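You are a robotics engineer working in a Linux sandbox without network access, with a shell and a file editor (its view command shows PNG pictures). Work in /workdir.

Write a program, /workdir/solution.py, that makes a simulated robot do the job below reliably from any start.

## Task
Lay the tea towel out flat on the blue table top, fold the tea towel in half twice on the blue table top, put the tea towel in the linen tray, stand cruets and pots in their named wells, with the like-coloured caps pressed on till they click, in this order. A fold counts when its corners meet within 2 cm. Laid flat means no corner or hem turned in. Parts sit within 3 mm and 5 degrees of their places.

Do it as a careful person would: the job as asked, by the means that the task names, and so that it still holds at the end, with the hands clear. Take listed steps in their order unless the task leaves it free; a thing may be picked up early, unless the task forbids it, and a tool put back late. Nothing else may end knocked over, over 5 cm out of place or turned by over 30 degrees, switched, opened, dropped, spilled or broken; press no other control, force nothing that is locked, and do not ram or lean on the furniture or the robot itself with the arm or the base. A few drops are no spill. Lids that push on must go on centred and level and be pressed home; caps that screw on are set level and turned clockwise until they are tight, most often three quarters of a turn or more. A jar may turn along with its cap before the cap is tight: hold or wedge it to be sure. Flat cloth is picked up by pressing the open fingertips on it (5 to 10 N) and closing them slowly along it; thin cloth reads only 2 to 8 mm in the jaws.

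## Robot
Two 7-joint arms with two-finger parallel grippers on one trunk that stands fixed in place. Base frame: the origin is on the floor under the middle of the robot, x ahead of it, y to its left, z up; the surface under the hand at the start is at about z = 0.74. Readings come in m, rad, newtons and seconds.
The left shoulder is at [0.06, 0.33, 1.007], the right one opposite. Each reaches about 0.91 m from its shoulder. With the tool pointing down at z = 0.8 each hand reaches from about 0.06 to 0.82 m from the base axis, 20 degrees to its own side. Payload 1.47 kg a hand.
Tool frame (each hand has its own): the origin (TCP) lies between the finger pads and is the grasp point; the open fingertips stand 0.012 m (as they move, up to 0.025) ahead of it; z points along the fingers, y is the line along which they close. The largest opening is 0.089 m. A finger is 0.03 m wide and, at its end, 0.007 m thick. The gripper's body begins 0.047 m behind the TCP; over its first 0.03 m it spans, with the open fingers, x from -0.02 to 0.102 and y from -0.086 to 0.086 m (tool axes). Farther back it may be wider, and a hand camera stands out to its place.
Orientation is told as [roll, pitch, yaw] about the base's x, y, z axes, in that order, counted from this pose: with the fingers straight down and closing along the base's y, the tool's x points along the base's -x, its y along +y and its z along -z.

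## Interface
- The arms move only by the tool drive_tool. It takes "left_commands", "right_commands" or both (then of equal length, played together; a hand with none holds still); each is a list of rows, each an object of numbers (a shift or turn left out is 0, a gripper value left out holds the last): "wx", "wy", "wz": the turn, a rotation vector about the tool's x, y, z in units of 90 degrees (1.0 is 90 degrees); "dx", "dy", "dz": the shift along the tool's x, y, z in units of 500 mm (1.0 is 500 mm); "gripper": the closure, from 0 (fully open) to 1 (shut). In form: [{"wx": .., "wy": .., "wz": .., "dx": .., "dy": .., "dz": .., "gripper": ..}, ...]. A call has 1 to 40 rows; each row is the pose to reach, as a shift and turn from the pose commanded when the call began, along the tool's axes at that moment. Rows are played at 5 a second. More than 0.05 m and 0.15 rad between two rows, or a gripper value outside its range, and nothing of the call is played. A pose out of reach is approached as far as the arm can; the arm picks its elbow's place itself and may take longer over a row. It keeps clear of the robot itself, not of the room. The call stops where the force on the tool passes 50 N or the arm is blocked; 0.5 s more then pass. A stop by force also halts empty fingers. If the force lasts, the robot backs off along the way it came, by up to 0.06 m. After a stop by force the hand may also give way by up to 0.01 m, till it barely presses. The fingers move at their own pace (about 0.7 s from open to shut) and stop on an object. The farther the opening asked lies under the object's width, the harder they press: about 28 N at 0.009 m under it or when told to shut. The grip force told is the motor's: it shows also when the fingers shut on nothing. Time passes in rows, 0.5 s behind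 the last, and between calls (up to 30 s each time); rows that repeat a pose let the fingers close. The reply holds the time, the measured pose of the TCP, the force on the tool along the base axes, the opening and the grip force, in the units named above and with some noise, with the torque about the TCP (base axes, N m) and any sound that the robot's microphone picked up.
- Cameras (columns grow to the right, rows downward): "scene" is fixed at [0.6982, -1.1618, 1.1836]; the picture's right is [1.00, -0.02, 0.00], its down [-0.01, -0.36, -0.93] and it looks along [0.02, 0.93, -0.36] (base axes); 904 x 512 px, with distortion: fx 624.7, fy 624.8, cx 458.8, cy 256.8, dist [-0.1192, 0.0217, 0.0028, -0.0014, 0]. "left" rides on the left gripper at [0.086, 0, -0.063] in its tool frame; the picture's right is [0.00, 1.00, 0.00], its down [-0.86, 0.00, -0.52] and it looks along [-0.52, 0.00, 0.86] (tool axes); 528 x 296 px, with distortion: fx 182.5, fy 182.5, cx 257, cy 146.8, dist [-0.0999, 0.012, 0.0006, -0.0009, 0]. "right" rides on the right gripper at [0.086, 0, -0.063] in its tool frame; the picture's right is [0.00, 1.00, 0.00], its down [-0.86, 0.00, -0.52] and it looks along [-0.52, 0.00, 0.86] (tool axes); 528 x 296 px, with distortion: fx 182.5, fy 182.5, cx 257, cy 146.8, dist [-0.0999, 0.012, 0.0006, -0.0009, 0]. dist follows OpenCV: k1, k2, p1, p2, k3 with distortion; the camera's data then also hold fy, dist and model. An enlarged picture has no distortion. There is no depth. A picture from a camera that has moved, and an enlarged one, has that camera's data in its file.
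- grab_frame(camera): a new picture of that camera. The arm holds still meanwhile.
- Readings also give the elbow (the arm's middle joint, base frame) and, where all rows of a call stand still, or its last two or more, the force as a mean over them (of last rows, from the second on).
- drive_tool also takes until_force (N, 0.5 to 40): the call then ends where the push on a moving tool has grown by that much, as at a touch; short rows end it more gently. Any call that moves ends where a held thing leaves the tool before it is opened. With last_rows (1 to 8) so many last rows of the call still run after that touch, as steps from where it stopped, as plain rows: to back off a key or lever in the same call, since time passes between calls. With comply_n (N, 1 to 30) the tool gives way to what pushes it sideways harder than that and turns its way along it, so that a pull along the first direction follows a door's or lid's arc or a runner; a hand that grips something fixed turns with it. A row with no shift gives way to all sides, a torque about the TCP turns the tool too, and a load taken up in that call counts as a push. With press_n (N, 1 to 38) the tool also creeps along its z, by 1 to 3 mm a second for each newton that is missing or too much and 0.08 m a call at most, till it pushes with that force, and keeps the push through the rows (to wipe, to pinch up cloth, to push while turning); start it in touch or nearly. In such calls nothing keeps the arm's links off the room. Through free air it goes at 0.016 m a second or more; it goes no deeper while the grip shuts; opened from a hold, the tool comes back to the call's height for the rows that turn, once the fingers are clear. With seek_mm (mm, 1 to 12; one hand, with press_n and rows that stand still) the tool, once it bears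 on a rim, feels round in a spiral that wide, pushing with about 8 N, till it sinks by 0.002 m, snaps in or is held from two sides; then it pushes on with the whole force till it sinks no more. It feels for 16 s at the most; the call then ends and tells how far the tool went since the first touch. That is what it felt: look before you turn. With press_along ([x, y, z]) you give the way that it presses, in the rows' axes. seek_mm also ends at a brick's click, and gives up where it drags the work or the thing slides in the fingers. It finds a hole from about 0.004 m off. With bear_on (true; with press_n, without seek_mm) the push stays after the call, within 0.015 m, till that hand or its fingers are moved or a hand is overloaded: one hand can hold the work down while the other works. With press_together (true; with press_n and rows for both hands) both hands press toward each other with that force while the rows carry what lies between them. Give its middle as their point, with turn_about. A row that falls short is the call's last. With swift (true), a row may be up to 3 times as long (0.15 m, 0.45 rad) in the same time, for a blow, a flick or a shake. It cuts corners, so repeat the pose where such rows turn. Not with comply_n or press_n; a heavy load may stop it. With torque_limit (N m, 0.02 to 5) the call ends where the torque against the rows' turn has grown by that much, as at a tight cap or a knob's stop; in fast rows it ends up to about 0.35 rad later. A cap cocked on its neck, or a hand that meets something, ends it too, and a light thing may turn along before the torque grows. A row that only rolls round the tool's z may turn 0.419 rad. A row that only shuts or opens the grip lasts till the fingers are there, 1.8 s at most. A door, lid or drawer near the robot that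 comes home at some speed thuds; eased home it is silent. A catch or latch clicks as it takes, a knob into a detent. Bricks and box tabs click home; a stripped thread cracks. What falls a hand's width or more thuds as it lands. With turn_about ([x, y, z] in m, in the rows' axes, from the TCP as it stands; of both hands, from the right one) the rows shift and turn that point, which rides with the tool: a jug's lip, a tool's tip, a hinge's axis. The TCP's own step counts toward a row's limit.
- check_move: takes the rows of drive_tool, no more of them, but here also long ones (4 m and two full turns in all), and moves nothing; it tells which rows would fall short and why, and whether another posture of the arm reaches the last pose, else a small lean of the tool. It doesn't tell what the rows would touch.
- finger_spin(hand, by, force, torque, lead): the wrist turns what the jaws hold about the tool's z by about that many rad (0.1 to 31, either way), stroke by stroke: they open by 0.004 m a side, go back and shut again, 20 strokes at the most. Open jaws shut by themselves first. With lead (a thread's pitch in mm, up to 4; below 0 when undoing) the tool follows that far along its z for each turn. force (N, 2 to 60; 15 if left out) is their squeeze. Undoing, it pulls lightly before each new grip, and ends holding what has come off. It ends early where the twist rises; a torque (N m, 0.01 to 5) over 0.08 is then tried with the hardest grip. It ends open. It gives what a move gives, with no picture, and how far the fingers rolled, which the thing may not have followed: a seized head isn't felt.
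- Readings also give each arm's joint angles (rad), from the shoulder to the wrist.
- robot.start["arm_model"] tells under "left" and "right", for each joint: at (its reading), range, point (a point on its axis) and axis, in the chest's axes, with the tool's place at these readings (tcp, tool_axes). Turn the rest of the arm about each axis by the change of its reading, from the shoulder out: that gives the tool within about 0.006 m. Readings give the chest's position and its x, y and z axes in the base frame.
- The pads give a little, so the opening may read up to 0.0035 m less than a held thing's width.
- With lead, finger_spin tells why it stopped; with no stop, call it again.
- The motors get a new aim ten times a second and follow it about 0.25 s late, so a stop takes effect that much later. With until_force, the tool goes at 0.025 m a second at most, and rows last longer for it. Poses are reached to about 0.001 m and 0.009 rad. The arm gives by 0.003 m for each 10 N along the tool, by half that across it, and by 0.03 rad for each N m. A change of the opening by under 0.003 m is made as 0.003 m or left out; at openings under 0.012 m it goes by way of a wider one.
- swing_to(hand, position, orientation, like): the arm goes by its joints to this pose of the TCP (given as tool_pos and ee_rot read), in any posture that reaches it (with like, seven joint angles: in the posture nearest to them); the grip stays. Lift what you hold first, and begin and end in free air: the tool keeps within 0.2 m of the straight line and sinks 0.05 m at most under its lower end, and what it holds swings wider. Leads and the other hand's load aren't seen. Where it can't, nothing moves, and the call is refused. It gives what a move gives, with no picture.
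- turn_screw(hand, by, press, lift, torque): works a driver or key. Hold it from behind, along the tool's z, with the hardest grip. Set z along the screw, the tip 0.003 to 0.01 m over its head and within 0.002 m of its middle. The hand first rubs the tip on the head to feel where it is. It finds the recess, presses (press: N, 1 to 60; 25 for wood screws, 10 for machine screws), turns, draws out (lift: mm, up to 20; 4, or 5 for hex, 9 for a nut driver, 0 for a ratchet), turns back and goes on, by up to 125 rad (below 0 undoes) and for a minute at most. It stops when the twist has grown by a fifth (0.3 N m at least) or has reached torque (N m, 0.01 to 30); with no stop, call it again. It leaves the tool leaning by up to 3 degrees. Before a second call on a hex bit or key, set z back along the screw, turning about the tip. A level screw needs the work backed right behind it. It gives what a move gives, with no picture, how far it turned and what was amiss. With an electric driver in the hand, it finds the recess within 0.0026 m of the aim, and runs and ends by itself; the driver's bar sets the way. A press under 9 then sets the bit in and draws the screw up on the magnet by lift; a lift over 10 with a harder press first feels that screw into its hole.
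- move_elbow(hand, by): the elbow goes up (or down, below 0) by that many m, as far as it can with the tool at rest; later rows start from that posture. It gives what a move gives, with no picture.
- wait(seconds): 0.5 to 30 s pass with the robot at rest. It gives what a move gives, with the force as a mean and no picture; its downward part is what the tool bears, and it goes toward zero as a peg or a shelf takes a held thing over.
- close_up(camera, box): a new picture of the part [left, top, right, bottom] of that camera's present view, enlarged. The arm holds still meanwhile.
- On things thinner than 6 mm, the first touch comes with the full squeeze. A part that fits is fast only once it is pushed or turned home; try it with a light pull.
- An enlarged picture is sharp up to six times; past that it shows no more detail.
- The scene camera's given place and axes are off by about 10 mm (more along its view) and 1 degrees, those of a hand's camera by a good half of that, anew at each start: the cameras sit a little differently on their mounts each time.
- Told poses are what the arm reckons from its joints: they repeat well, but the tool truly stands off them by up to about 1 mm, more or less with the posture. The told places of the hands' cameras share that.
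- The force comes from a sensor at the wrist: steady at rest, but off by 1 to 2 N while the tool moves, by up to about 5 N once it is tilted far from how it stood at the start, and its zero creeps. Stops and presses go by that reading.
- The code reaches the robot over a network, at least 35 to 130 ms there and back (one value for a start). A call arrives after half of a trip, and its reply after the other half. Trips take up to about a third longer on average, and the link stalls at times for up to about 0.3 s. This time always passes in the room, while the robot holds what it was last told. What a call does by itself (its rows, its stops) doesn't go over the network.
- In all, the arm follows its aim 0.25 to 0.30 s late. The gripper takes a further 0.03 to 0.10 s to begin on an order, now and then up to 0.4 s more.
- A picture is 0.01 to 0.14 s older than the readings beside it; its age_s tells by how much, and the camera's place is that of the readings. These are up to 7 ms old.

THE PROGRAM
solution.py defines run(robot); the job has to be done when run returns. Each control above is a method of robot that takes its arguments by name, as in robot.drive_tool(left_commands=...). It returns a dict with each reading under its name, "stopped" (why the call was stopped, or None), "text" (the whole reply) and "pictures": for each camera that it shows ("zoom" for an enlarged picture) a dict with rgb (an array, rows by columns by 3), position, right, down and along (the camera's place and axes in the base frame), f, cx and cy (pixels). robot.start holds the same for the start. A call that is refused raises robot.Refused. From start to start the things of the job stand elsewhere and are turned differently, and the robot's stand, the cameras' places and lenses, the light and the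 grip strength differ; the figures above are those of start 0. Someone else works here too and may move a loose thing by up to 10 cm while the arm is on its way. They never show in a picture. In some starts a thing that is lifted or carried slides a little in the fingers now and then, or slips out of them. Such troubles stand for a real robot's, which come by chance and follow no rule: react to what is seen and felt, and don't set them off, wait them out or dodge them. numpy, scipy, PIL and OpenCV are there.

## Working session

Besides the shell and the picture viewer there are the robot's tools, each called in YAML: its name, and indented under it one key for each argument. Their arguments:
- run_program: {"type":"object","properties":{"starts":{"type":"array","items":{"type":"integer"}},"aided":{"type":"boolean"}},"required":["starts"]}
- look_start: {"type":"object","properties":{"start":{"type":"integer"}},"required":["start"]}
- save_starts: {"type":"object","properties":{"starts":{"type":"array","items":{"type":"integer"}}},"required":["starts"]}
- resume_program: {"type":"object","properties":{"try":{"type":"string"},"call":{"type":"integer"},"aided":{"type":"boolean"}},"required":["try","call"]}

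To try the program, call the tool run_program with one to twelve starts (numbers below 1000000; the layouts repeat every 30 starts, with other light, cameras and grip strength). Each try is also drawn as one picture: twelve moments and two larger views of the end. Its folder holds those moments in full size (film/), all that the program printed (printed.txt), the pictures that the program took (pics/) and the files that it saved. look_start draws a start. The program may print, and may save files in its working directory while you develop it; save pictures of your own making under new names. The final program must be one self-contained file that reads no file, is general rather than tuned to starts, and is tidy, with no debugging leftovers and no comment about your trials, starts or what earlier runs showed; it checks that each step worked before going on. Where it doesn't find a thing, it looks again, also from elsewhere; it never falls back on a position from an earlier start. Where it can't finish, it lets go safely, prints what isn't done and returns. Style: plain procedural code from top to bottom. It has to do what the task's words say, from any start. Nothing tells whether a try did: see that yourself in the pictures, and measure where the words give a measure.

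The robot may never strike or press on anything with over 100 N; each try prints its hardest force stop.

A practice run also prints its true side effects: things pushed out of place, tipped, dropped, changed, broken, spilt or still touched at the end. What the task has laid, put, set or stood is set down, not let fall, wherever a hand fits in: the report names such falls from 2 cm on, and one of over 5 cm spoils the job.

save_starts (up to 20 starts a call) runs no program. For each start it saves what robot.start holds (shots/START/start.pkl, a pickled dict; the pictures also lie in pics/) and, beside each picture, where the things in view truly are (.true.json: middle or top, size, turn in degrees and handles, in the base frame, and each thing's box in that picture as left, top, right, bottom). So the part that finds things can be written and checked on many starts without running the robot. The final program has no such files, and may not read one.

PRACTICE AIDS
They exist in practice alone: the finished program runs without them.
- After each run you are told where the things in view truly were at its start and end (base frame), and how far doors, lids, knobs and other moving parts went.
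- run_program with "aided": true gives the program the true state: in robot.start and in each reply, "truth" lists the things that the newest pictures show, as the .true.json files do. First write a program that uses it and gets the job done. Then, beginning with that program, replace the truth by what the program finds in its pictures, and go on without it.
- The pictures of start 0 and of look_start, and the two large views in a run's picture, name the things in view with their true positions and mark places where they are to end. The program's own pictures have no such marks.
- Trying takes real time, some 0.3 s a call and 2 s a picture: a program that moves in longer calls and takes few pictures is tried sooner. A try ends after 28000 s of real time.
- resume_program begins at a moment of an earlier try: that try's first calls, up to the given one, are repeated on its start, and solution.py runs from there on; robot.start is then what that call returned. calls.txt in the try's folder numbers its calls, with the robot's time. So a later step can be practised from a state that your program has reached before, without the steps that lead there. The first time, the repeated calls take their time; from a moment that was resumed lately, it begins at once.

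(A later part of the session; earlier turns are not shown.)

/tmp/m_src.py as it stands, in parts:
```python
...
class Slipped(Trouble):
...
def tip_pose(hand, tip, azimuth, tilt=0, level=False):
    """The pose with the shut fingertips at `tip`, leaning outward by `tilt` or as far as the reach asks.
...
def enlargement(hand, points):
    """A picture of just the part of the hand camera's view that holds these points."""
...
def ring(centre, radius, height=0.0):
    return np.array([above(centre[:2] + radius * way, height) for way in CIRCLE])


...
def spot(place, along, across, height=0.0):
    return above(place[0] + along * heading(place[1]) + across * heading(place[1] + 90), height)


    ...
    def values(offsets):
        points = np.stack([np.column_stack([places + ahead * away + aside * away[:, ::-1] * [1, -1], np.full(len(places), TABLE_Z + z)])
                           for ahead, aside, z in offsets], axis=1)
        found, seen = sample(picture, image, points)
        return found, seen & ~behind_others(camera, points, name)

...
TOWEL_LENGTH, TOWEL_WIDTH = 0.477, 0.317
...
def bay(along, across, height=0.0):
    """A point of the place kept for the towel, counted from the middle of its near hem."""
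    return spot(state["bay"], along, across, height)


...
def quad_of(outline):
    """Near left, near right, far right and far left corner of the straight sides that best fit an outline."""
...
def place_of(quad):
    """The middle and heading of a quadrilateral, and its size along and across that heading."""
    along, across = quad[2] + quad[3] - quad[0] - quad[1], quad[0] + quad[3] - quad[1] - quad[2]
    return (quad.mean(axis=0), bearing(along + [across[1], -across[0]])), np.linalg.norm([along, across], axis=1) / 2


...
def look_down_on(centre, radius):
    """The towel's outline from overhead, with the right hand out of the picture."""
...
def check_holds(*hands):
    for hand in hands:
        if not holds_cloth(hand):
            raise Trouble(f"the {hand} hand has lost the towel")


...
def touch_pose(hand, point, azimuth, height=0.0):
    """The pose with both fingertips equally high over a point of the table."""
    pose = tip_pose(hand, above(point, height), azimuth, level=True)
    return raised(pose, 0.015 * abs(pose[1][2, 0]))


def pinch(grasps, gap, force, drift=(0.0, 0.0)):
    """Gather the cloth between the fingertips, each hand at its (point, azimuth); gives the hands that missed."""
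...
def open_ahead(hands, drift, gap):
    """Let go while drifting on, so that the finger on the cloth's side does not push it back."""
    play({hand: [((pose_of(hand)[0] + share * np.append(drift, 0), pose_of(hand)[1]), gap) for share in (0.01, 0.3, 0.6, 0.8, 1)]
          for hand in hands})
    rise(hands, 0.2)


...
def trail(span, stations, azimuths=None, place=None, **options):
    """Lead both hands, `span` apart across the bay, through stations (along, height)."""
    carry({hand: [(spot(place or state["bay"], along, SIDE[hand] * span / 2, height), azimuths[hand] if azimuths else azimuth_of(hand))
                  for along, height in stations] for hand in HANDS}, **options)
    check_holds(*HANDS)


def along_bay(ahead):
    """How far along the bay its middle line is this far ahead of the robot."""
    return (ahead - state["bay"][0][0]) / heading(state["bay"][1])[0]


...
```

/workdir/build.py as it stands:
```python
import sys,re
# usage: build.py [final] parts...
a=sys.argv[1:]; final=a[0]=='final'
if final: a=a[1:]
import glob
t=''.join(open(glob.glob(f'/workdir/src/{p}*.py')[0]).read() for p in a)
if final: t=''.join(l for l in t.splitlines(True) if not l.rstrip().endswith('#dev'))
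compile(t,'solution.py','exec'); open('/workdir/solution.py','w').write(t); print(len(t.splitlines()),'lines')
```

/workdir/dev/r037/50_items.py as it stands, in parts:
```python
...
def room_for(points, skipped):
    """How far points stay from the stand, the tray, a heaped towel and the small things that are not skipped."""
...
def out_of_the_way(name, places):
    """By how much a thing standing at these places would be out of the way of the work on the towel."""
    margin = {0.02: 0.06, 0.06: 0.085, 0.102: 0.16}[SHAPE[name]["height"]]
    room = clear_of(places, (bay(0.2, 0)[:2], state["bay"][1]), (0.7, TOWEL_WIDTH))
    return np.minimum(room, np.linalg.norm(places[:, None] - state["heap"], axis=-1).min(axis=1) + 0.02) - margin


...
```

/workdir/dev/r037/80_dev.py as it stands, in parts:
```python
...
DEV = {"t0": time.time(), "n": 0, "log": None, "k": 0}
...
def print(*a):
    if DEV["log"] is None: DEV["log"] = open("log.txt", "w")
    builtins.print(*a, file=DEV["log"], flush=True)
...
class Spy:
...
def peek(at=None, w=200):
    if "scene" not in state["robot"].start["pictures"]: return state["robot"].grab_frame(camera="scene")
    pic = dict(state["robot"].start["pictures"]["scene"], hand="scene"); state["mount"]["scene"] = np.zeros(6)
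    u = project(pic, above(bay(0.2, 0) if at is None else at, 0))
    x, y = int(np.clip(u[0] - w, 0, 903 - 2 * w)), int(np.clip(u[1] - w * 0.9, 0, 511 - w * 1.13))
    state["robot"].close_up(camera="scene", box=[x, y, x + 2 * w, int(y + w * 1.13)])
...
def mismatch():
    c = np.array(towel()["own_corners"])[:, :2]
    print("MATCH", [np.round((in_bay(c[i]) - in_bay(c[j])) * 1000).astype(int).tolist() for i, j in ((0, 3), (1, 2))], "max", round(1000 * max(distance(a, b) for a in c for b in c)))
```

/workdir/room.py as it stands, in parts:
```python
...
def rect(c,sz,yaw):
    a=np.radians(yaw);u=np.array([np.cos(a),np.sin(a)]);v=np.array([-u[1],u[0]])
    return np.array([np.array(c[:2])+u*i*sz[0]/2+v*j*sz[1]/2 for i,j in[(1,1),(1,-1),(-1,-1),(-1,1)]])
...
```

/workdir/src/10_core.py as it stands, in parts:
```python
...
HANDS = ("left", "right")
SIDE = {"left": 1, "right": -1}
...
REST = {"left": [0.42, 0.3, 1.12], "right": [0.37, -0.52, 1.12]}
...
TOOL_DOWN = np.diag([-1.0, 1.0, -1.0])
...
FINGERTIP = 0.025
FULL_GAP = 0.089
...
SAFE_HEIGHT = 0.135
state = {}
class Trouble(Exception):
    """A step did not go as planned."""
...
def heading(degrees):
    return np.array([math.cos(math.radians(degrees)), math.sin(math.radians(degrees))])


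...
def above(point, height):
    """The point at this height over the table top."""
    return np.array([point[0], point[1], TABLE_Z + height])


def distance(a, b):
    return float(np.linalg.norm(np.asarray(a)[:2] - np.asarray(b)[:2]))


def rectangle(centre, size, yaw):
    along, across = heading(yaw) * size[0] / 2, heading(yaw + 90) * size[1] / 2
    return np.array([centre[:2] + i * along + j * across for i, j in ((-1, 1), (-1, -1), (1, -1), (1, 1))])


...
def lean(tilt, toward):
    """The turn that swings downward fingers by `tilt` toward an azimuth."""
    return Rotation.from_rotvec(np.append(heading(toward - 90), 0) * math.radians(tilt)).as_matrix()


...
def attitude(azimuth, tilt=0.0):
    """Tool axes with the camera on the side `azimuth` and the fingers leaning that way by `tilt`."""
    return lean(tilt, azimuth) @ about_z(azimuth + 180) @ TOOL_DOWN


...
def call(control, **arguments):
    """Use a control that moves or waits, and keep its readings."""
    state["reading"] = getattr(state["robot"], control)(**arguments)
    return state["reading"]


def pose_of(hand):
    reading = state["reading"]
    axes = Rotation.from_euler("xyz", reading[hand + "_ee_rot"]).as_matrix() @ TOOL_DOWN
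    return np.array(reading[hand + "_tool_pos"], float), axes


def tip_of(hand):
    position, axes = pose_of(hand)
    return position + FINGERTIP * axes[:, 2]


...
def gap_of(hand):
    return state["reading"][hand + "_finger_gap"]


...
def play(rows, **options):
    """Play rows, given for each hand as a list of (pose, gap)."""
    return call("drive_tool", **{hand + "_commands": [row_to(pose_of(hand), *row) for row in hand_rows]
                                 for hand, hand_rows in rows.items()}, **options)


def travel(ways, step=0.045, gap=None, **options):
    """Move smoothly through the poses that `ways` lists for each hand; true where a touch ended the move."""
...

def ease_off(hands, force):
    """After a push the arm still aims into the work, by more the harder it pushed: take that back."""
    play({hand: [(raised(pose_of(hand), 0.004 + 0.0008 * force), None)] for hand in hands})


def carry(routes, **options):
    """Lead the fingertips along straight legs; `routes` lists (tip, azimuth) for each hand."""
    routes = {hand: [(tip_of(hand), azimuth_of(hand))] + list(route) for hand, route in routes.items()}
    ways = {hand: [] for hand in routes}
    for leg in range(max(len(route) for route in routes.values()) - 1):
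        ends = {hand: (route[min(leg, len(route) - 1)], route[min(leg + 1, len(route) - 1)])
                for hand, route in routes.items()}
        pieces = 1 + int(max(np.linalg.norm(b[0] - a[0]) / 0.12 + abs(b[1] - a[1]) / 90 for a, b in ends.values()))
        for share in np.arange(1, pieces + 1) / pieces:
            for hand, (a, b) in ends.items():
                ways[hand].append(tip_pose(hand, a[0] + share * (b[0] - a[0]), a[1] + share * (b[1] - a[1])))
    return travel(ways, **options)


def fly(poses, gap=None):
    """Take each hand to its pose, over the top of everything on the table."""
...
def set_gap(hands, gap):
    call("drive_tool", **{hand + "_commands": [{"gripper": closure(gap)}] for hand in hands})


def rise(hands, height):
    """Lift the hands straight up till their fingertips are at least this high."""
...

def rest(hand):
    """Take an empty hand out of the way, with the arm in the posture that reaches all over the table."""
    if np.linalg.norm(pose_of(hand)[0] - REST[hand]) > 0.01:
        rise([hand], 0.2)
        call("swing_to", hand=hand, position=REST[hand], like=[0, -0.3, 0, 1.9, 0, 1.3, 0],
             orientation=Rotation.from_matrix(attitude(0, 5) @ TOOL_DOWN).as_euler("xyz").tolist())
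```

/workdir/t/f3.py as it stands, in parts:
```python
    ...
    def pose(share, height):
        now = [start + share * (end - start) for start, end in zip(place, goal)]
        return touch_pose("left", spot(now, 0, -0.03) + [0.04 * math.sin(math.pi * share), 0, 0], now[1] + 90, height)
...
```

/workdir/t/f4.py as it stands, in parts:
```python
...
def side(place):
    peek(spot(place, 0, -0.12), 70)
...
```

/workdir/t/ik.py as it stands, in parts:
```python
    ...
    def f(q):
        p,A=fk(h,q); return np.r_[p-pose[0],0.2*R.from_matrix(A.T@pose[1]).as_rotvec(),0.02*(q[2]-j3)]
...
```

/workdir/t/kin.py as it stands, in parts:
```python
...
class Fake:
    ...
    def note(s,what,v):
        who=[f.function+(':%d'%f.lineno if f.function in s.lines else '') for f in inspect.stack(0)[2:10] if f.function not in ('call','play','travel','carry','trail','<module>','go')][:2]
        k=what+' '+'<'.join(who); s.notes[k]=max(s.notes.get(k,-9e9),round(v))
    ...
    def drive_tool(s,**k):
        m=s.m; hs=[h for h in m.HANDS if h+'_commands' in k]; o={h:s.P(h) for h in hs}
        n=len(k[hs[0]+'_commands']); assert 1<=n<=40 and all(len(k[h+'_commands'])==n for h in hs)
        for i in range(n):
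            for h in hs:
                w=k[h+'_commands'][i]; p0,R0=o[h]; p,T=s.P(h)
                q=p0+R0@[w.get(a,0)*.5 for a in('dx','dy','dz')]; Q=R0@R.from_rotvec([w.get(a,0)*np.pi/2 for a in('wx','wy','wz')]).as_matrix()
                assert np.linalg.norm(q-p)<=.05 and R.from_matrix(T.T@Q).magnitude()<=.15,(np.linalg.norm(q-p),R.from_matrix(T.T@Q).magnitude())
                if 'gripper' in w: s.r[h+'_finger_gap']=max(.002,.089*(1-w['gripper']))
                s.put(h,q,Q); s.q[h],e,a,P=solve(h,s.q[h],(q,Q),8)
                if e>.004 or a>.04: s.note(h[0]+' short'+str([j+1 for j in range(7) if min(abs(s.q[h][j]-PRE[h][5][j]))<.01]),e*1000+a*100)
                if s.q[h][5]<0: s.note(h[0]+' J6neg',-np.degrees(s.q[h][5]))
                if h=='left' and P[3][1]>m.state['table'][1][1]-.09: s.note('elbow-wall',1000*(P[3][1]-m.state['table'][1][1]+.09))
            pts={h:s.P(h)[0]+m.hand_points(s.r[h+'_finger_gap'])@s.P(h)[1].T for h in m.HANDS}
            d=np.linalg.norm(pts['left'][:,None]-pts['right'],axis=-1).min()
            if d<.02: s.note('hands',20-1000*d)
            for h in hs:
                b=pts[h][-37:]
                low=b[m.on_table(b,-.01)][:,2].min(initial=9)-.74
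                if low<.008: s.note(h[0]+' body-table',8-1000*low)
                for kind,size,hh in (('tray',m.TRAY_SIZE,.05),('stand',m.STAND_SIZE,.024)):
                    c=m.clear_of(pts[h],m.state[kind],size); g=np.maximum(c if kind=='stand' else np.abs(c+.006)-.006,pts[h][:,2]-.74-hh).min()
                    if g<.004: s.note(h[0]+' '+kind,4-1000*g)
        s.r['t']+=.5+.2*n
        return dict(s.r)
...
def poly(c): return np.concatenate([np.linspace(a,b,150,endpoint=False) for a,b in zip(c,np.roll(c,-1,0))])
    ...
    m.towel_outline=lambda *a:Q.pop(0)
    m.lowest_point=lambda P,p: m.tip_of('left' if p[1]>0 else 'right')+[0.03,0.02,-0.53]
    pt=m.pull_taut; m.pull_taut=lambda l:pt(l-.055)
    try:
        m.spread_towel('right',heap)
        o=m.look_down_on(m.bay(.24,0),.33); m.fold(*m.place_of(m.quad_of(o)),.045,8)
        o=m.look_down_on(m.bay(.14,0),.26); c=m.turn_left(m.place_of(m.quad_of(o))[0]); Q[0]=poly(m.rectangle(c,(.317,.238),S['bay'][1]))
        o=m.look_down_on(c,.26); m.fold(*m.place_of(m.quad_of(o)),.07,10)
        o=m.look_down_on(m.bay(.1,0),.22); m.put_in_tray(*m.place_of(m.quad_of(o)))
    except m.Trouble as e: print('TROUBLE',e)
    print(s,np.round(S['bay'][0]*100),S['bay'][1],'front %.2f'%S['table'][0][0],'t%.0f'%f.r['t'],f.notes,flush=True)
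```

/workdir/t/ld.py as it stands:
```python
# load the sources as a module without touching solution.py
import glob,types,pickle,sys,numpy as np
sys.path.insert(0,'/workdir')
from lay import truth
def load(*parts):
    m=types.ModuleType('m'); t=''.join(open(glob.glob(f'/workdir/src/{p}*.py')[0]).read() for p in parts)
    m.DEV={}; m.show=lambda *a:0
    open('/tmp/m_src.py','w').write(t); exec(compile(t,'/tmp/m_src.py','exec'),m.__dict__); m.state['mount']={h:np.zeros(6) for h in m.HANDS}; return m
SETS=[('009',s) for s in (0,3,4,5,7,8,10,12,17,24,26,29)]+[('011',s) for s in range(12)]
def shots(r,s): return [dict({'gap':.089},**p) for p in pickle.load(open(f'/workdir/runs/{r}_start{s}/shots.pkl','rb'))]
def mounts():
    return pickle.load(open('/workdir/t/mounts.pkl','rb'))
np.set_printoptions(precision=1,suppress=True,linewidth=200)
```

View /workdir/v.png

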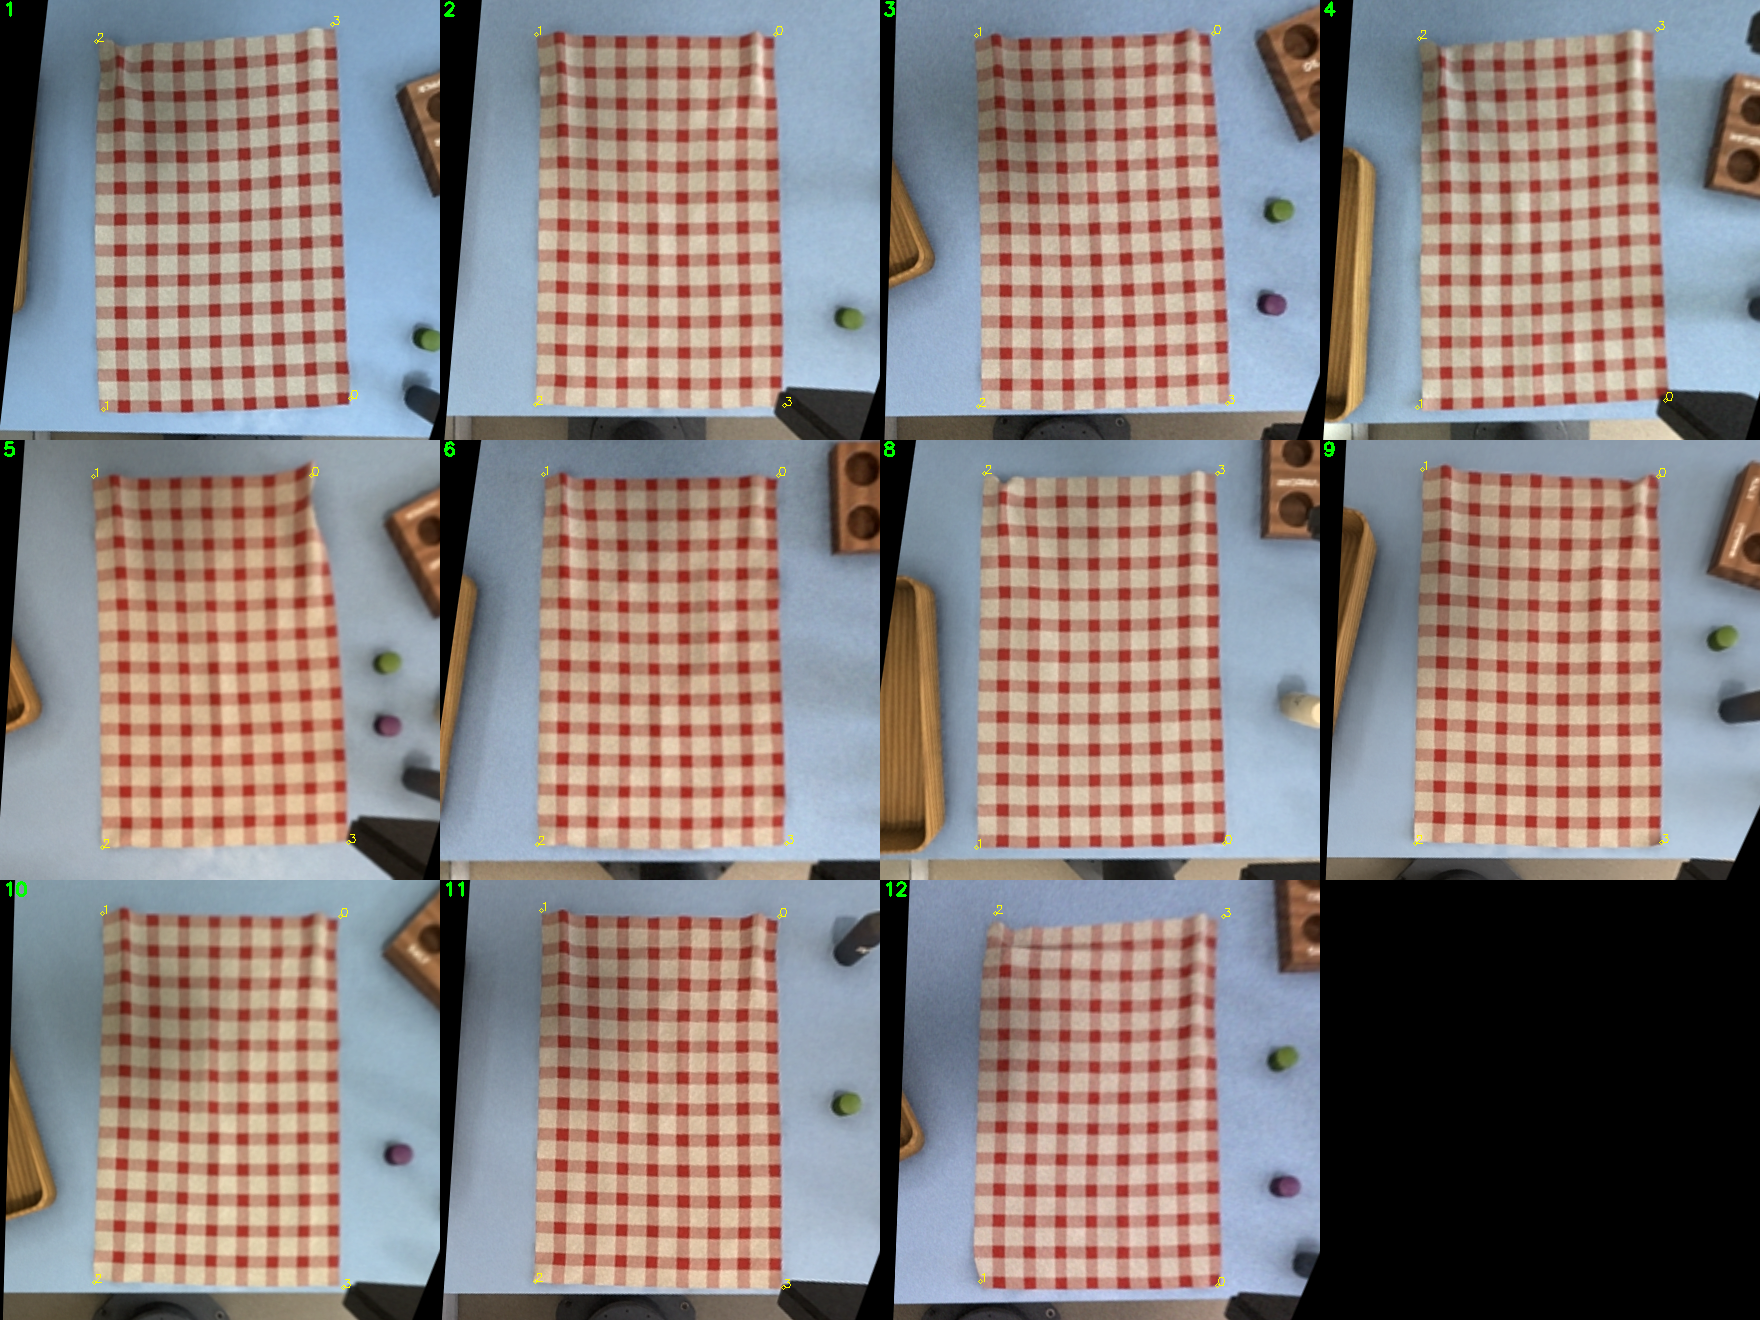

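```bash
cd /workdir && cp src/45_fold.py dev/45_fold_048.py && cat > src/45_fold.py <<'E'
# ---------------------------------------------------------------- the towel: folding it and putting it away

HALVED = np.array([TOWEL_LENGTH / 2, TOWEL_WIDTH])
QUARTERED = np.array([TOWEL_WIDTH / 2, TOWEL_LENGTH / 2])
OVERHANG = 0.021
HEM_HELD = 0.02
SCOOP_LEAN = 18
SCOOP_POSTURE = [-0.7, -0.3, 1.75, 2.6, 0.0, 0.3, 2.4]


def fold_by_middle(outline):
    """Pinch the flat towel across its middle, lift it so that its halves hang together, and lay it down again."""
    place, size = place_of(quad_of(outline))
    place = spot(place, (TOWEL_LENGTH - size[0]) / 2 - 0.002, 0)[:2], place[1]
    half, span, yaw = TOWEL_LENGTH / 2, TOWEL_WIDTH - 0.07, state["bay"][1]
    if pinch({hand: (spot(place, 0, SIDE[hand] * span / 2), place[1] + 90 * SIDE[hand]) for hand in HANDS}, 0.044, 8):
        raise Trouble("the towel's middle could not be pinched")
    print("GRIP", [gap_of(hand) for hand in HANDS])  #dev
    span = distance(tip_of("left"), tip_of("right")) - 0.003
    trail(span, [(-half / 4, half + 0.015)], place=place, step=0.03)
    edge, azimuths = along_bay(state["table"][0][0]), {hand: yaw + 90 * SIDE[hand] for hand in HANDS}
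    trail(span, [(edge - 0.05, half + 0.015), (edge - 0.05, half - 0.06)], azimuths, step=0.04)
    trail(span, [(half - 0.08, 0.05), (half - 0.01, 0.012)], azimuths, step=0.025)
    open_ahead(HANDS, 0.05 * heading(yaw), 0.06)


def slide(size, places):
    """Move the folded towel, of this size along and across, from place to place under two fingertips."""
    def poses(place, height):
        return {hand: touch_pose(hand, spot(place, SIDE[hand] * (0.05 - size[0] / 2), SIDE[hand] * (size[1] / 2 - 0.04)),
                                 place[1] + 45, height) for hand in HANDS}

    lengths = [max(distance(a[0], b[0]) / 0.012, abs(b[1] - a[1]) / 4.3, 1) for a, b in zip(places, places[1:])]
    marks = np.cumsum([0] + lengths)
    stations = np.concatenate([np.zeros(3), np.linspace(0, marks[-1], min(35, 3 + int(marks[-1]))), marks[[-1, -1]]])
    way = np.array([np.interp(stations, marks, values) for values in np.array([(*centre, yaw) for centre, yaw in places]).T]).T
    fly(poses(places[0], 0.04), gap=0.0)
    travel({hand: [pose] for hand, pose in poses(places[0], 0.007).items()}, step=0.02)
    play({hand: [(poses((station[:2], station[2]), 0.007 + 0.0001 * (i % 2))[hand], None) for i, station in enumerate(way)]
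          for hand in HANDS}, press_n=3)
    rise(HANDS, SAFE_HEIGHT)


def roomy_centre(ahead, wish, points):
    """The centre this far ahead, and as near `wish` aside as may be, about which these points stay clear of everything."""
    return max((np.array([ahead, aside]) for aside in np.arange(-0.2, 0.15, 0.005)),
               key=lambda centre: min(room_for(points + [*centre, 0], []), 0.015) - 0.05 * abs(centre[1] - wish))


def offer_at_edge(outline):
    """Give the folded towel a quarter turn and slide it till its near side overhangs the table's edge; gives its place and size."""
    place, size = place_of(quad_of(outline))
    place, size = (place[0], place[1] - 90), size[::-1]
    front, radius, corners = state["table"][0][0], np.hypot(*size) / 2, rectangle(np.zeros(2), size, 0)
    turned = [(roomy_centre(front + radius - 0.015, place[0][1], ring(np.zeros(2), radius)), 0)]
    swept = [above((along, across), height) for along in np.linspace(-0.5, 0.5, 12) * size[0]
             for across, height in ((size[1] / 2, 0), (-size[1] / 2, 0), (-0.2, 0.085))]
    aside = roomy_centre(front + size[0] / 2 - OVERHANG, 0, np.array(swept))[1]
    for _ in range(4):
        goal = np.array([front + size[0] / 2 - OVERHANG, aside])
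        lag = np.clip((goal[0] - (turned or [place])[0][0][0]) / 4, -0.003, 0.003)
        slide(size, [place, *turned, (goal + [lag, 0], 0)])
        quad = quad_of(look_down_on(goal + [0.02, 0], size[0] / 2 + 0.1))
        front, yaw, turned = state["table"][0][0], place_of(quad)[0][1], []
        place = quad[2:].mean(axis=0) - size[0] / 2 * heading(yaw), yaw
        overhangs, aside = front - rectangle(place[0], size, yaw)[:2, 0], place[0][1]
        print("OVERHANG", overhangs, size, yaw, aside); mismatch()  #dev
        if np.abs(overhangs - OVERHANG).max() < 0.005:
            return place, size
    raise Trouble("the towel could not be slid to the table's edge")


def scoop_pose(hand, aside, ahead, height, gap):
    """The forward leaning pose with the lower fingertip at this place, counted from the table's edge."""
    axes = lean(SCOOP_LEAN, 0) @ attitude(90 * SIDE[hand])
    fingers = FINGERTIP - 0.013 * (gap / FULL_GAP) ** 3.8
    return above((state["table"][0][0] + ahead, aside), height) - SIDE[hand] * gap / 2 * axes[:, 1] * -1 - fingers * axes[:, 2], axes


def scoop(asides):
    """Slip a finger of each hand under the overhanging side, raise that and close the jaws on all its layers."""
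    wide = 0.084
    for hand, aside in asides.items():
        swing(hand, scoop_pose(hand, aside, 0.0, 0.15, wide), SCOOP_POSTURE)
    travel({hand: [scoop_pose(hand, aside, -0.033, 0.01, wide), scoop_pose(hand, aside, -0.03, -0.018, wide)]
            for hand, aside in asides.items()}, step=0.03, gap=wide)
    way = [(-0.02, -0.018), (-0.014, -0.018), (-0.01, -0.017), (-0.009, -0.011), (-0.007, -0.004), (-0.003, 0.002), (0.002, 0.006)]
    way = [(*station, wide) for station in way]
    way += [(0.005 + DEV.get("fwd", 0.008) * share, 0.009 + 0.003 * share, (1 - share) * wide) for share in np.linspace(0, 1, 8)]
    play({hand: [(scoop_pose(hand, aside, *station), station[2]) for station in way] for hand, aside in asides.items()})
    set_gap(list(asides), 0.0)
    print("GRIP", [gap_of(hand) for hand in asides]); peek([state["table"][0][0], min(asides.values())], 60)  #dev
    check_holds(*asides)


def fold_by_hem(place, size):
    """Take the halved towel by its overhanging side and lay that on its far side."""
    span, reach = size[1] - 0.05, size[0] / 2 - HEM_HELD
    scoop({hand: spot(place, -reach, SIDE[hand] * span / 2)[1] for hand in HANDS})
    azimuths = {hand: place[1] + 90 * SIDE[hand] for hand in HANDS}
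    trail(span - 0.002, [(reach * along, reach * height) for along, height in ((-0.5, 0.6), (0, 0.95))], azimuths, place, step=0.025)
    DEV["shots"] += [dict(enlargement(hand, ring(spot(place, 0.11, 0.1 * SIDE[hand]), 0.1)), tag="arc", truth=DEV["truth"], place=place, size=size, tip=tip_of(hand)) for hand in HANDS]  #dev
    trail(span - 0.002, [(0.45 * reach, 0.7 * reach), (0.8 * reach, 0.35 * reach), (reach - 0.002, 0.013)], azimuths, place, step=0.02)
    peek(spot(place, 0.08, -0.12), 70)  #dev
    open_ahead(HANDS, 0.05 * heading(place[1]), 0.04)


def put_in_tray(place, size):
    """Take the packet by its overhanging side, and draw it over the rim into the tray."""
    tray, length = state["tray"], size[0] - HEM_HELD
    rest("right")
    scoop({"left": spot(place, -size[0] / 2, 0)[1]})
    carry({"left": [(spot(place, (share - 1) * length / 2, 0, share * (length + 0.07)), 90) for share in (0.4, 1)]}, step=0.03)
    carry({"left": [(spot(tray, -0.22, 0, length + 0.07), tray[1] - 90)]}, step=0.035)
    peek(spot(tray, -0.2, 0), 130)  #dev
    check_holds("left")
    carry({"left": [(spot(tray, along, 0, height), tray[1] - 90) for along, height in ((-0.21, length + 0.01), (-0.1, 0.18), (-0.02, 0.115))]},
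          step=0.025)
    peek(spot(tray, -0.1, 0), 130)  #dev
    carry({"left": [(spot(tray, along, 0, height), tray[1] - 90) for along, height in ((0.045, 0.05), (0.085, 0.02))]}, step=0.02)
    peek(spot(tray, 0, 0), 130)  #dev
    check_holds("left")
    open_ahead(["left"], 0.022 * heading(tray[1]), 0.03)
E
python3 - <<'E'
import re
p='/workdir/src/10_core.py'; t=open(p).read()
a=t.index('def ease_off'); b=t.index('def carry')
t=t[:a]+t[b:]
a=t.index('def rest(hand)')
t=t[:a]+'''def swing(hand, pose, posture):
    """Go through free air to a pose, with the arm's joints as near these angles as they can be."""
    rise([hand], 0.2)
    call("swing_to", hand=hand, position=list(map(float, pose[0])), like=posture,
         orientation=Rotation.from_matrix(pose[1] @ TOOL_DOWN).as_euler("xyz").tolist())


def rest(hand):
    """Take an empty hand out of the way, with the arm in the posture that reaches all over the table."""
    if np.linalg.norm(pose_of(hand)[0] - REST[hand]) > 0.01:
        swing(hand, (REST[hand], attitude(0, 5)), [0, -0.3, 0, 1.9, 0, 1.3, 0])


'''
open(p,'w').write(t)
p='/workdir/src/45_fold.py'; t=open(p).read()
t=t.replace("- SIDE[hand] * gap / 2 * axes[:, 1] * -1 -","+ SIDE[hand] * gap / 2 * axes[:, 1] -").replace(", corners = state",' = state').replace(", rectangle(np.zeros(2), size, 0)\n","\n")
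open(p,'w').write(t)
E
grep -n "front, radius" src/45_fold.py; python3 - <<'E'
p='/workdir/t/kin.py'; t=open(p).read()
a=t.index("    Q=[heap"); 
t=t[:a]+'''    m.lowest_point=lambda P,p: m.tip_of('left' if p[1]>0 else 'right')+[0.03,0.02,-0.53]
    m.measure_front=lambda *a:0; m.mismatch=lambda:0; m.DEV['shots']=[]
    S['things']={k:v for k,v in S['things'].items() if m.out_of_the_way(k,v[None])[0]>-.01} if S.update(heap=heap) is None else 0; S['heap']=[]
    last={}; sl=m.slide; LOG=[]
    def slide(size,places): last['o']=poly(m.rectangle(places[-1][0],size,0)); LOG.append([np.round(p[0]*100).astype(int).tolist() for p in places]); sl(size,places)
    m.slide=slide; m.towel_outline=lambda *a:last['o']
    try:
        m.fold_by_middle(rect(.0,.477,.317)); last['o']=rect(0,.237,.313); o=m.look_down_on(m.bay(.14,0),.26)
        place,size=m.offer_at_edge(o); m.fold_by_hem(place,size); LOG.append([np.degrees(f.q[h]).round().astype(int).tolist() for h in m.HANDS])
        last['o']=poly(m.rectangle(m.spot(place,.079,0)[:2],(.159,.238),0)); o=m.look_down_on(m.spot(place,.08,0),.22)
        m.put_in_tray(*m.offer_at_edge(o)); LOG.append(np.degrees(f.q['left']).round().astype(int).tolist())
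    except m.Trouble as e: print('TROUBLE',e)
    print(s,'front %.2f'%S['table'][0][0],str(LOG).replace(', ',','),f.notes,flush=True)
'''
t=t.replace("if s.q[h][5]<0: s.note(h[0]+' J6neg',-np.degrees(s.q[h][5]))","if s.q[h][5]<-.2: s.note(h[0]+' J6neg',-np.degrees(s.q[h][5]))\n                if s.q[h][3]>2.95: s.note(h[0]+' J4',np.degrees(s.q[h][3]))")
open('/workdir/t/kin3.py','w').write(t)
E
(python3 t/kin3.py $(seq 0 14) > /tmp/a.txt 2>&1 &  python3 t/kin3.py $(seq 15 29) > /tmp/b.txt 2>&1; wait); cat /tmp/a.txt /tmp/b.txt
```

```text
54:    front, radius = state["table"][0][0], np.hypot(*size) / 2
0 front 0.39 [[[54,-3],[57,-5],[52,0]],[[-139,-45,143,61,27,76,98],[-139,-45,143,61,27,76,98]],[[60,0],[51,-1],[48,0]],[-28,56,66,58,-51,85,-57]] {'hands fly<slide': 16, 'hands slide<slide': 16, 'hands rise<slide': 16, 'hands rise<swing': 5, 'elbow-wall put_in_tray': 117, 'elbow-wall open_ahead<put_in_tray': 32, 'elbow-wall rise<open_ahead': 17}
1 front 0.39 [[[53,9],[57,9],[52,0]],[[-139,-45,143,61,27,76,98],[-139,-45,143,61,27,76,98]],[[60,0],[51,0],[48,0]],[-41,66,78,57,-71,78,-77]] {'hands fly<slide': 16, 'hands slide<slide': 16, 'hands rise<slide': 16, 'hands rise<swing': 5, 'elbow-wall put_in_tray': 69}
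2 front 0.34 [[[48,0],[52,0],[47,0]],[[-4,42,44,68,-28,81,126],[-5,42,44,68,-28,81,126]],[[55,0],[46,0],[43,0]],[-37,75,101,57,-85,103,-72]] {'hands fly<slide': 16, 'hands slide<slide': 16, 'hands rise<slide': 16, 'hands rise<swing': 5, 'elbow-wall put_in_tray': 162, 'elbow-wall open_ahead<put_in_tray': 41, 'elbow-wall rise<open_ahead': 19}
3 front 0.39 [[[53,-2],[57,-2],[52,0]],[[-139,-45,143,61,27,76,98],[-139,-45,143,61,27,76,98]],[[60,0],[51,0],[48,0]],[-34,53,57,60,-46,74,-53]] {'hands fly<slide': 16, 'hands slide<slide': 16, 'hands rise<slide': 16, 'hands rise<swing': 5, 'elbow-wall put_in_tray': 16}
4 front 0.34 [[[48,0],[52,0],[47,0]],[[-4,42,44,68,-28,81,126],[-5,42,44,68,-28,81,126]],[[55,0],[46,0],[43,0]],[-47,88,120,88,-89,120,-53]] {'hands fly<slide': 16, 'hands slide<slide': 16, 'hands rise<slide': 16, 'hands rise<swing': 5, 'elbow-wall put_in_tray': 215, 'elbow-wall open_ahead<put_in_tray': 144, 'elbow-wall rise<open_ahead': 131}
5 front 0.23 [[[43,-5],[42,-5],[37,0]],[[-4,17,34,99,-10,67,123],[-4,17,34,99,-10,67,123]],[[45,0],[36,0],[33,0]],[9,28,-18,82,9,72,-76]] {'l J4 scoop<fold_by_hem': 171, 'r J4 scoop<fold_by_hem': 171, 'l J4 set_gap<scoop': 171, 'r J4 set_gap<scoop': 171, 'l J4 fold_by_hem': 170, 'r J4 fold_by_hem': 170, 'hands fly<slide': 16, 'hands slide<slide': 16, 'hands rise<slide': 16, 'hands rise<swing': 5}
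6 front 0.29 [[[43,6],[47,6],[42,0]],[[-3,28,35,85,-16,72,124],[-3,28,35,85,-16,72,124]],[[50,0],[41,0],[38,0]],[-51,97,130,90,-100,130,-67]] {'hands fly<slide': 16, 'hands slide<slide': 16, 'hands rise<slide': 16, 'hands rise<swing': 5, 'elbow-wall put_in_tray': 52, 'l short[2] put_in_tray': 22}
7 front 0.44 [[[58,0],[62,0],[57,0]],[[5,45,24,60,-20,63,118],[5,45,25,60,-20,63,118]],[[65,0],[56,0],[53,0]],[-34,54,54,58,-47,67,-73]] {'l short[7] scoop<fold_by_hem': 13, 'r short[7] scoop<fold_by_hem': 13, 'l short[] open_ahead<fold_by_hem': 12, 'r short[] open_ahead<fold_by_hem': 12, 'hands fly<slide': 16, 'hands slide<slide': 16, 'hands rise<slide': 16, 'hands rise<swing': 5}
8 front 0.29 [[[43,10],[47,9],[42,0]],[[-3,28,35,85,-16,72,124],[-3,28,35,85,-16,72,124]],[[50,0],[41,0],[38,0]],[-58,98,129,97,-95,130,-54]] {'hands fly<slide': 16, 'hands slide<slide': 16, 'hands rise<slide': 16, 'hands rise<swing': 5, 'elbow-wall put_in_tray': 47, 'l short[2] put_in_tray': 19, 'elbow-wall open_ahead<put_in_tray': 15, 'elbow-wall rise<open_ahead': 12}
9 front 0.39 [[[53,-10],[57,-10],[52,0]],[[-139,-46,143,60,27,76,99],[-139,-45,142,61,27,75,98]],[[60,0],[51,0],[48,0]],[-23,59,69,58,-57,80,-74]] {'hands fly<slide': 16, 'hands slide<slide': 16, 'hands rise<slide': 16, 'hands rise<swing': 5, 'elbow-wall put_in_tray': 137}
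10 front 0.39 [[[53,-6],[57,-6],[52,0]],[[-139,-45,143,61,27,76,98],[-139,-45,143,61,27,76,98]],[[60,0],[51,-1],[48,0]],[-32,57,69,58,-51,92,-52]] {'hands fly<slide': 16, 'hands slide<slide': 16, 'hands rise<slide': 16, 'hands rise<swing': 5, 'elbow-wall put_in_tray': 28}
11 front 0.39 [[[53,-1],[57,-1],[52,0]],[[-139,-45,143,61,27,76,98],[-139,-45,143,61,27,76,98]],[[60,0],[51,0],[48,0]],[-34,63,76,57,-66,82,-75]] {'hands fly<slide': 16, 'hands slide<slide': 16, 'hands rise<slide': 16, 'hands rise<swing': 5, 'elbow-wall put_in_tray': 114}
12 front 0.34 [[[48,-17],[52,-17],[47,-8]],[[-130,-45,140,62,28,78,106],[-4,31,26,78,-13,74,113]],[[55,-8],[46,-9],[43,-4]],[-23,50,55,60,-39,84,-43]] {'r J4 scoop<fold_by_hem': 171, 'r J4 set_gap<scoop': 171, 'hands fly<slide': 16, 'hands slide<slide': 16, 'hands rise<slide': 16, 'hands rise<swing': 5, 'elbow-wall put_in_tray': 33, 'elbow-wall open_ahead<put_in_tray': 8, 'elbow-wall rise<open_ahead': 0}
13 front 0.39 [[[53,1],[57,1],[52,0]],[[-139,-45,143,61,27,76,98],[-139,-45,143,61,27,76,98]],[[60,0],[51,0],[48,0]],[-41,69,94,61,-73,103,-69]] {'hands fly<slide': 16, 'hands slide<slide': 16, 'hands rise<slide': 16, 'hands rise<swing': 5, 'elbow-wall put_in_tray': 157, 'elbow-wall open_ahead<put_in_tray': 73, 'elbow-wall rise<open_ahead': 53}
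14 front 0.34 [[[48,3],[52,3],[47,0]],[[-4,42,44,68,-28,81,126],[-5,42,44,68,-28,81,126]],[[55,0],[46,0],[43,0]],[-45,76,101,56,-90,95,-76]] {'hands fly<slide': 16, 'hands slide<slide': 16, 'hands rise<slide': 16, 'hands rise<swing': 5, 'elbow-wall put_in_tray': 64}
15 front 0.34 [[[48,-14],[52,-14],[47,-3]],[[-130,-46,134,62,31,83,100],[-3,36,33,73,-19,77,120]],[[55,-3],[46,-5],[43,0]],[-47,61,89,78,-61,95,-33]] {'hands fly<slide': 16, 'hands slide<slide': 16, 'hands rise<slide': 16, 'hands rise<swing': 5, 'elbow-wall put_in_tray': 147, 'elbow-wall open_ahead<put_in_tray': 116, 'elbow-wall rise<open_ahead': 106}
16 front 0.34 [[[48,-6],[52,-6],[47,0]],[[-4,42,44,68,-28,81,126],[-5,42,44,68,-28,81,126]],[[55,0],[46,0],[43,0]],[-35,63,78,57,-64,88,-49]] {'hands fly<slide': 16, 'hands slide<slide': 16, 'hands rise<slide': 16, 'hands rise<swing': 5, 'elbow-wall put_in_tray': 89, 'elbow-wall open_ahead<put_in_tray': 4}
17 front 0.39 [[[53,-8],[57,-8],[52,0]],[[-139,-45,143,61,27,76,98],[-139,-45,143,61,27,76,98]],[[60,0],[51,-1],[48,0]],[-26,58,69,57,-54,87,-62]] {'hands fly<slide': 16, 'hands slide<slide': 16, 'hands rise<slide': 16, 'hands rise<swing': 5, 'elbow-wall put_in_tray': 137, 'elbow-wall open_ahead<put_in_tray': 24, 'elbow-wall rise<open_ahead': 6}
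18 front 0.29 [[[43,-13],[47,-13],[42,-2]],[[-3,31,39,82,-20,74,128],[-3,25,31,88,-13,71,120]],[[50,-3],[41,-4],[38,0]],[-40,95,126,97,-91,126,-32]] {'elbow-wall rise<slide': 8, 'elbow-wall rise<swing': 31, 'r J4 scoop<fold_by_hem': 171, 'r J4 set_gap<scoop': 171, 'hands fly<slide': 16, 'hands slide<slide': 16, 'hands rise<slide': 16, 'hands rise<swing': 5, 'elbow-wall put_in_tray': 152, 'elbow-wall open_ahead<put_in_tray': 114, 'elbow-wall rise<open_ahead': 105}
19 front 0.29 [[[43,-12],[47,-12],[42,-4]],[[-3,35,44,78,-25,76,131],[-4,23,28,90,-11,70,117]],[[50,-4],[41,-4],[38,0]],[-27,94,128,83,-101,127,-62]] {'elbow-wall rise<swing': 12, 'r J4 scoop<fold_by_hem': 174, 'r J4 set_gap<scoop': 174, 'r J4 fold_by_hem': 171, 'hands fly<slide': 16, 'hands slide<slide': 16, 'hands rise<slide': 16, 'hands rise<swing': 5, 'elbow-wall put_in_tray': 172, 'elbow-wall open_ahead<put_in_tray': 65, 'elbow-wall rise<open_ahead': 50}
20 front 0.23 [[[43,-3],[42,-3],[37,0]],[[-4,17,34,99,-10,67,123],[-4,17,34,99,-10,67,123]],[[45,0],[36,0],[33,0]],[39,31,-48,86,24,74,-117]] {'l J4 scoop<fold_by_hem': 171, 'r J4 scoop<fold_by_hem': 171, 'l J4 set_gap<scoop': 171, 'r J4 set_gap<scoop': 171, 'l J4 fold_by_hem': 170, 'r J4 fold_by_hem': 170, 'hands fly<slide': 16, 'hands slide<slide': 16, 'hands rise<slide': 16, 'hands rise<swing': 5}
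21 front 0.29 [[[43,8],[47,8],[42,0]],[[-3,28,35,85,-16,72,124],[-3,28,35,85,-16,72,124]],[[50,0],[41,1],[38,0]],[-40,87,126,56,-111,120,-78]] {'hands fly<slide': 16, 'hands slide<slide': 16, 'hands rise<slide': 16, 'hands rise<swing': 5, 'elbow-wall put_in_tray': 59}
22 front 0.34 [[[48,4],[52,4],[47,0]],[[-4,42,44,68,-28,81,126],[-5,42,44,68,-28,81,126]],[[55,0],[46,0],[43,0]],[-38,76,101,58,-88,98,-85]] {'hands fly<slide': 16, 'hands slide<slide': 16, 'hands rise<slide': 16, 'hands rise<swing': 5, 'elbow-wall put_in_tray': 62}
23 front 0.34 [[[48,-4],[52,-4],[47,0]],[[-4,42,44,68,-28,81,126],[-5,42,44,68,-28,81,126]],[[55,0],[46,0],[43,0]],[-30,71,93,57,-80,92,-78]] {'hands fly<slide': 16, 'hands slide<slide': 16, 'hands rise<slide': 16, 'hands rise<swing': 5, 'elbow-wall put_in_tray': 95}
24 front 0.34 [[[48,-6],[52,-6],[47,0]],[[-4,42,44,68,-28,81,126],[-5,42,44,68,-28,81,126]],[[55,0],[46,0],[43,0]],[-28,69,87,57,-76,86,-72]] {'hands fly<slide': 16, 'hands slide<slide': 16, 'hands rise<slide': 16, 'hands rise<swing': 5, 'elbow-wall put_in_tray': 78}
25 front 0.29 [[[45,2],[47,2],[42,0]],[[-3,28,35,85,-16,72,124],[-3,28,35,85,-16,72,124]],[[50,0],[41,0],[38,0]],[-39,86,121,67,-99,120,-55]] {'hands fly<slide': 16, 'hands slide<slide': 16, 'hands rise<slide': 16, 'hands rise<swing': 5, 'elbow-wall put_in_tray': 143, 'elbow-wall open_ahead<put_in_tray': 68, 'elbow-wall rise<open_ahead': 54}
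26 front 0.29 [[[43,-6],[47,-6],[42,0]],[[-3,28,35,85,-16,72,124],[-3,28,35,85,-16,72,124]],[[50,0],[41,0],[38,0]],[-33,96,131,83,-104,130,-63]] {'hands fly<slide': 16, 'hands slide<slide': 16, 'hands rise<slide': 16, 'hands rise<swing': 5, 'elbow-wall put_in_tray': 84}
27 front 0.39 [[[53,-10],[57,-10],[52,-1]],[[-139,-45,144,61,26,74,100],[-140,-45,142,61,27,77,97]],[[60,-1],[51,-3],[48,0]],[-24,56,67,60,-53,82,-64]] {'hands fly<slide': 16, 'hands slide<slide': 16, 'hands rise<slide': 16, 'hands rise<swing': 5, 'elbow-wall put_in_tray': 125}
28 front 0.29 [[[43,-2],[47,-2],[42,0]],[[-3,28,35,85,-16,72,124],[-3,28,35,85,-16,72,124]],[[50,0],[41,0],[38,0]],[-38,95,129,84,-101,128,-51]] {'hands fly<slide': 16, 'hands slide<slide': 16, 'hands rise<slide': 16, 'hands rise<swing': 5, 'elbow-wall put_in_tray': 128, 'elbow-wall open_ahead<put_in_tray': 56, 'elbow-wall rise<open_ahead': 45}
29 front 0.34 [[[52,-12],[52,-17],[47,-11]],[[-129,-46,141,60,28,76,108],[-7,29,26,81,-13,73,110]],[[55,-11],[46,-13],[43,-7]],[-35,41,62,82,-36,79,-34]] {'r stand pinch<fold_by_middle': 0, 'r J4 scoop<fold_by_hem': 175, 'r J4 set_gap<scoop': 174, 'r J4 fold_by_hem': 172, 'hands fly<slide': 16, 'hands slide<slide': 16, 'hands rise<slide': 16, 'hands rise<swing': 5, 'elbow-wall put_in_tray': 48, 'elbow-wall open_ahead<put_in_tray': 28, 'elbow-wall rise<open_ahead': 26}
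```

```bash
cd /workdir && python3 - <<'E'
p='/workdir/src/45_fold.py'; t=open(p).read()
t=t.replace('''    carry({"left": [(spot(tray, -0.22, 0, length + 0.07), tray[1] - 90)]}, step=0.035)
''','''    swing("left", tip_pose("left", spot(tray, -0.22, 0, length + 0.07), tray[1] - 90), [0, -0.5, 0, 2.2, 0, 1.3, -1.5])
''')
t=t.replace("place[1] + 45, height)","place[1] + 30 + 40 * SIDE[hand], height)")
open(p,'w').write(t)
E
(python3 t/kin3.py 0 2 4 5 6 7 8 12 > /tmp/a.txt 2>&1 &  python3 t/kin3.py 15 18 19 20 21 25 26 29 > /tmp/b.txt 2>&1; wait); cat /tmp/a.txt /tmp/b.txt | sed -E 's/^([0-9]+ front [0-9.]+).*\],(\[[-0-9,]+\])\] \{/\1 \2 {/'
cat > src/94_probe.py <<'E'
def run(robot):
    state.update(robot=Spy(robot), reading=robot.start, mount={hand: np.zeros(6) for hand in HANDS}, things={}, heap=[], wells=None, done=[], taken=None)
    DEV["joints"] = 1
    g = globals(); g["check_holds"] = lambda *a: 0; g["peek"] = lambda *a: 0
    cases = {7: ((.43, 0), (.23, 0), (.28, -.045)), 3: ((.33, -.11), (.38, 0), (.28, -0.02))}[DEV["id"]]
    for front, y in cases:
        print("CASE", front, y)
        state["table"] = (np.array([front, -.5]), np.array([front + .7, .5]))
        try:
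            rest("right"); rest("left")
            scoop({hand: y + .093 * SIDE[hand] for hand in HANDS})
            place = np.array([front + .137, y]), 0
            trail(.184, [(-.07, .085), (0, .13), (.13, .1)], {hand: 90 * SIDE[hand] for hand in HANDS}, place, step=0.025)
        except (Trouble, robot.Refused) as e:
            print("TROUBLE", e)
        try:
            rest("right"); rest("left")
            scoop({"left": y / 2})
            place, length = (np.array([front + .098, y / 2]), 0), .218
            carry({"left": [(spot(place, (share - 1) * length / 2, 0, share * (length + 0.07)), 90) for share in (0.4, 1)]}, step=0.03)
            tray = np.array([front + .2, .34]), 10
            swing("left", tip_pose("left", spot(tray, -0.22, 0, length + 0.07), tray[1] - 90), [0, -0.5, 0, 2.2, 0, 1.3, -1.5])
            carry({"left": [(spot(tray, along, 0, height), tray[1] - 90) for along, height in ((-0.21, length + 0.01), (-0.1, 0.18), (-0.02, 0.115))]}, step=0.025)
        except (Trouble, robot.Refused) as e:
            print("TROUBLE", e)
E
python3 build.py 10 20 30 35 40 45 50 80 94
```

```text
0 front 0.39 [-1,41,6,61,-4,74,-75] {}
2 front 0.34 [0,40,-6,62,4,73,-100] {}
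4 front 0.34 [3,18,-3,94,1,68,-95] {}
5 front 0.23 [-9,27,6,82,-3,72,-69] {'l J4 scoop<fold_by_hem': 171, 'r J4 scoop<fold_by_hem': 171, 'l J4 set_gap<scoop': 171, 'r J4 set_gap<scoop': 171, 'l J4 fold_by_hem': 170, 'r J4 fold_by_hem': 170}
6 front 0.29 [6,17,-17,96,6,67,-111] {}
7 front 0.44 [-4,44,-5,61,4,58,-93] {'l short[7] scoop<fold_by_hem': 13, 'r short[7] scoop<fold_by_hem': 13, 'l short[] open_ahead<fold_by_hem': 12, 'r short[] open_ahead<fold_by_hem': 12}
8 front 0.29 [3,11,-15,104,3,65,-101] {}
12 front 0.34 [-3,40,14,62,-9,77,-56] {'r J4 scoop<fold_by_hem': 171, 'r J4 set_gap<scoop': 171}
15 front 0.34 [-8,27,11,82,-5,72,-61] {}
18 front 0.29 [-3,11,14,103,-3,65,-75] {'r J4 scoop<fold_by_hem': 171, 'r J4 set_gap<scoop': 171}
19 front 0.29 [11,22,2,88,-1,70,-99] {'r J4 scoop<fold_by_hem': 174, 'r J4 set_gap<scoop': 174, 'r J4 fold_by_hem': 171}
20 front 0.23 [7,23,-7,87,3,70,-105] {'l J4 scoop<fold_by_hem': 171, 'r J4 scoop<fold_by_hem': 171, 'l J4 set_gap<scoop': 171, 'r J4 set_gap<scoop': 171, 'l J4 fold_by_hem': 170, 'r J4 fold_by_hem': 170}
21 front 0.29 [-6,41,-13,61,9,78,-107] {}
25 front 0.29 [-3,33,-2,73,1,75,-87] {}
26 front 0.29 [8,22,-3,89,1,69,-101] {}
29 front 0.34 [-7,27,19,83,-9,72,-49] {'r stand pinch<fold_by_middle': 0, 'r J4 scoop<fold_by_hem': 175, 'r J4 set_gap<scoop': 174, 'r J4 fold_by_hem': 172}
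1802 lines
```

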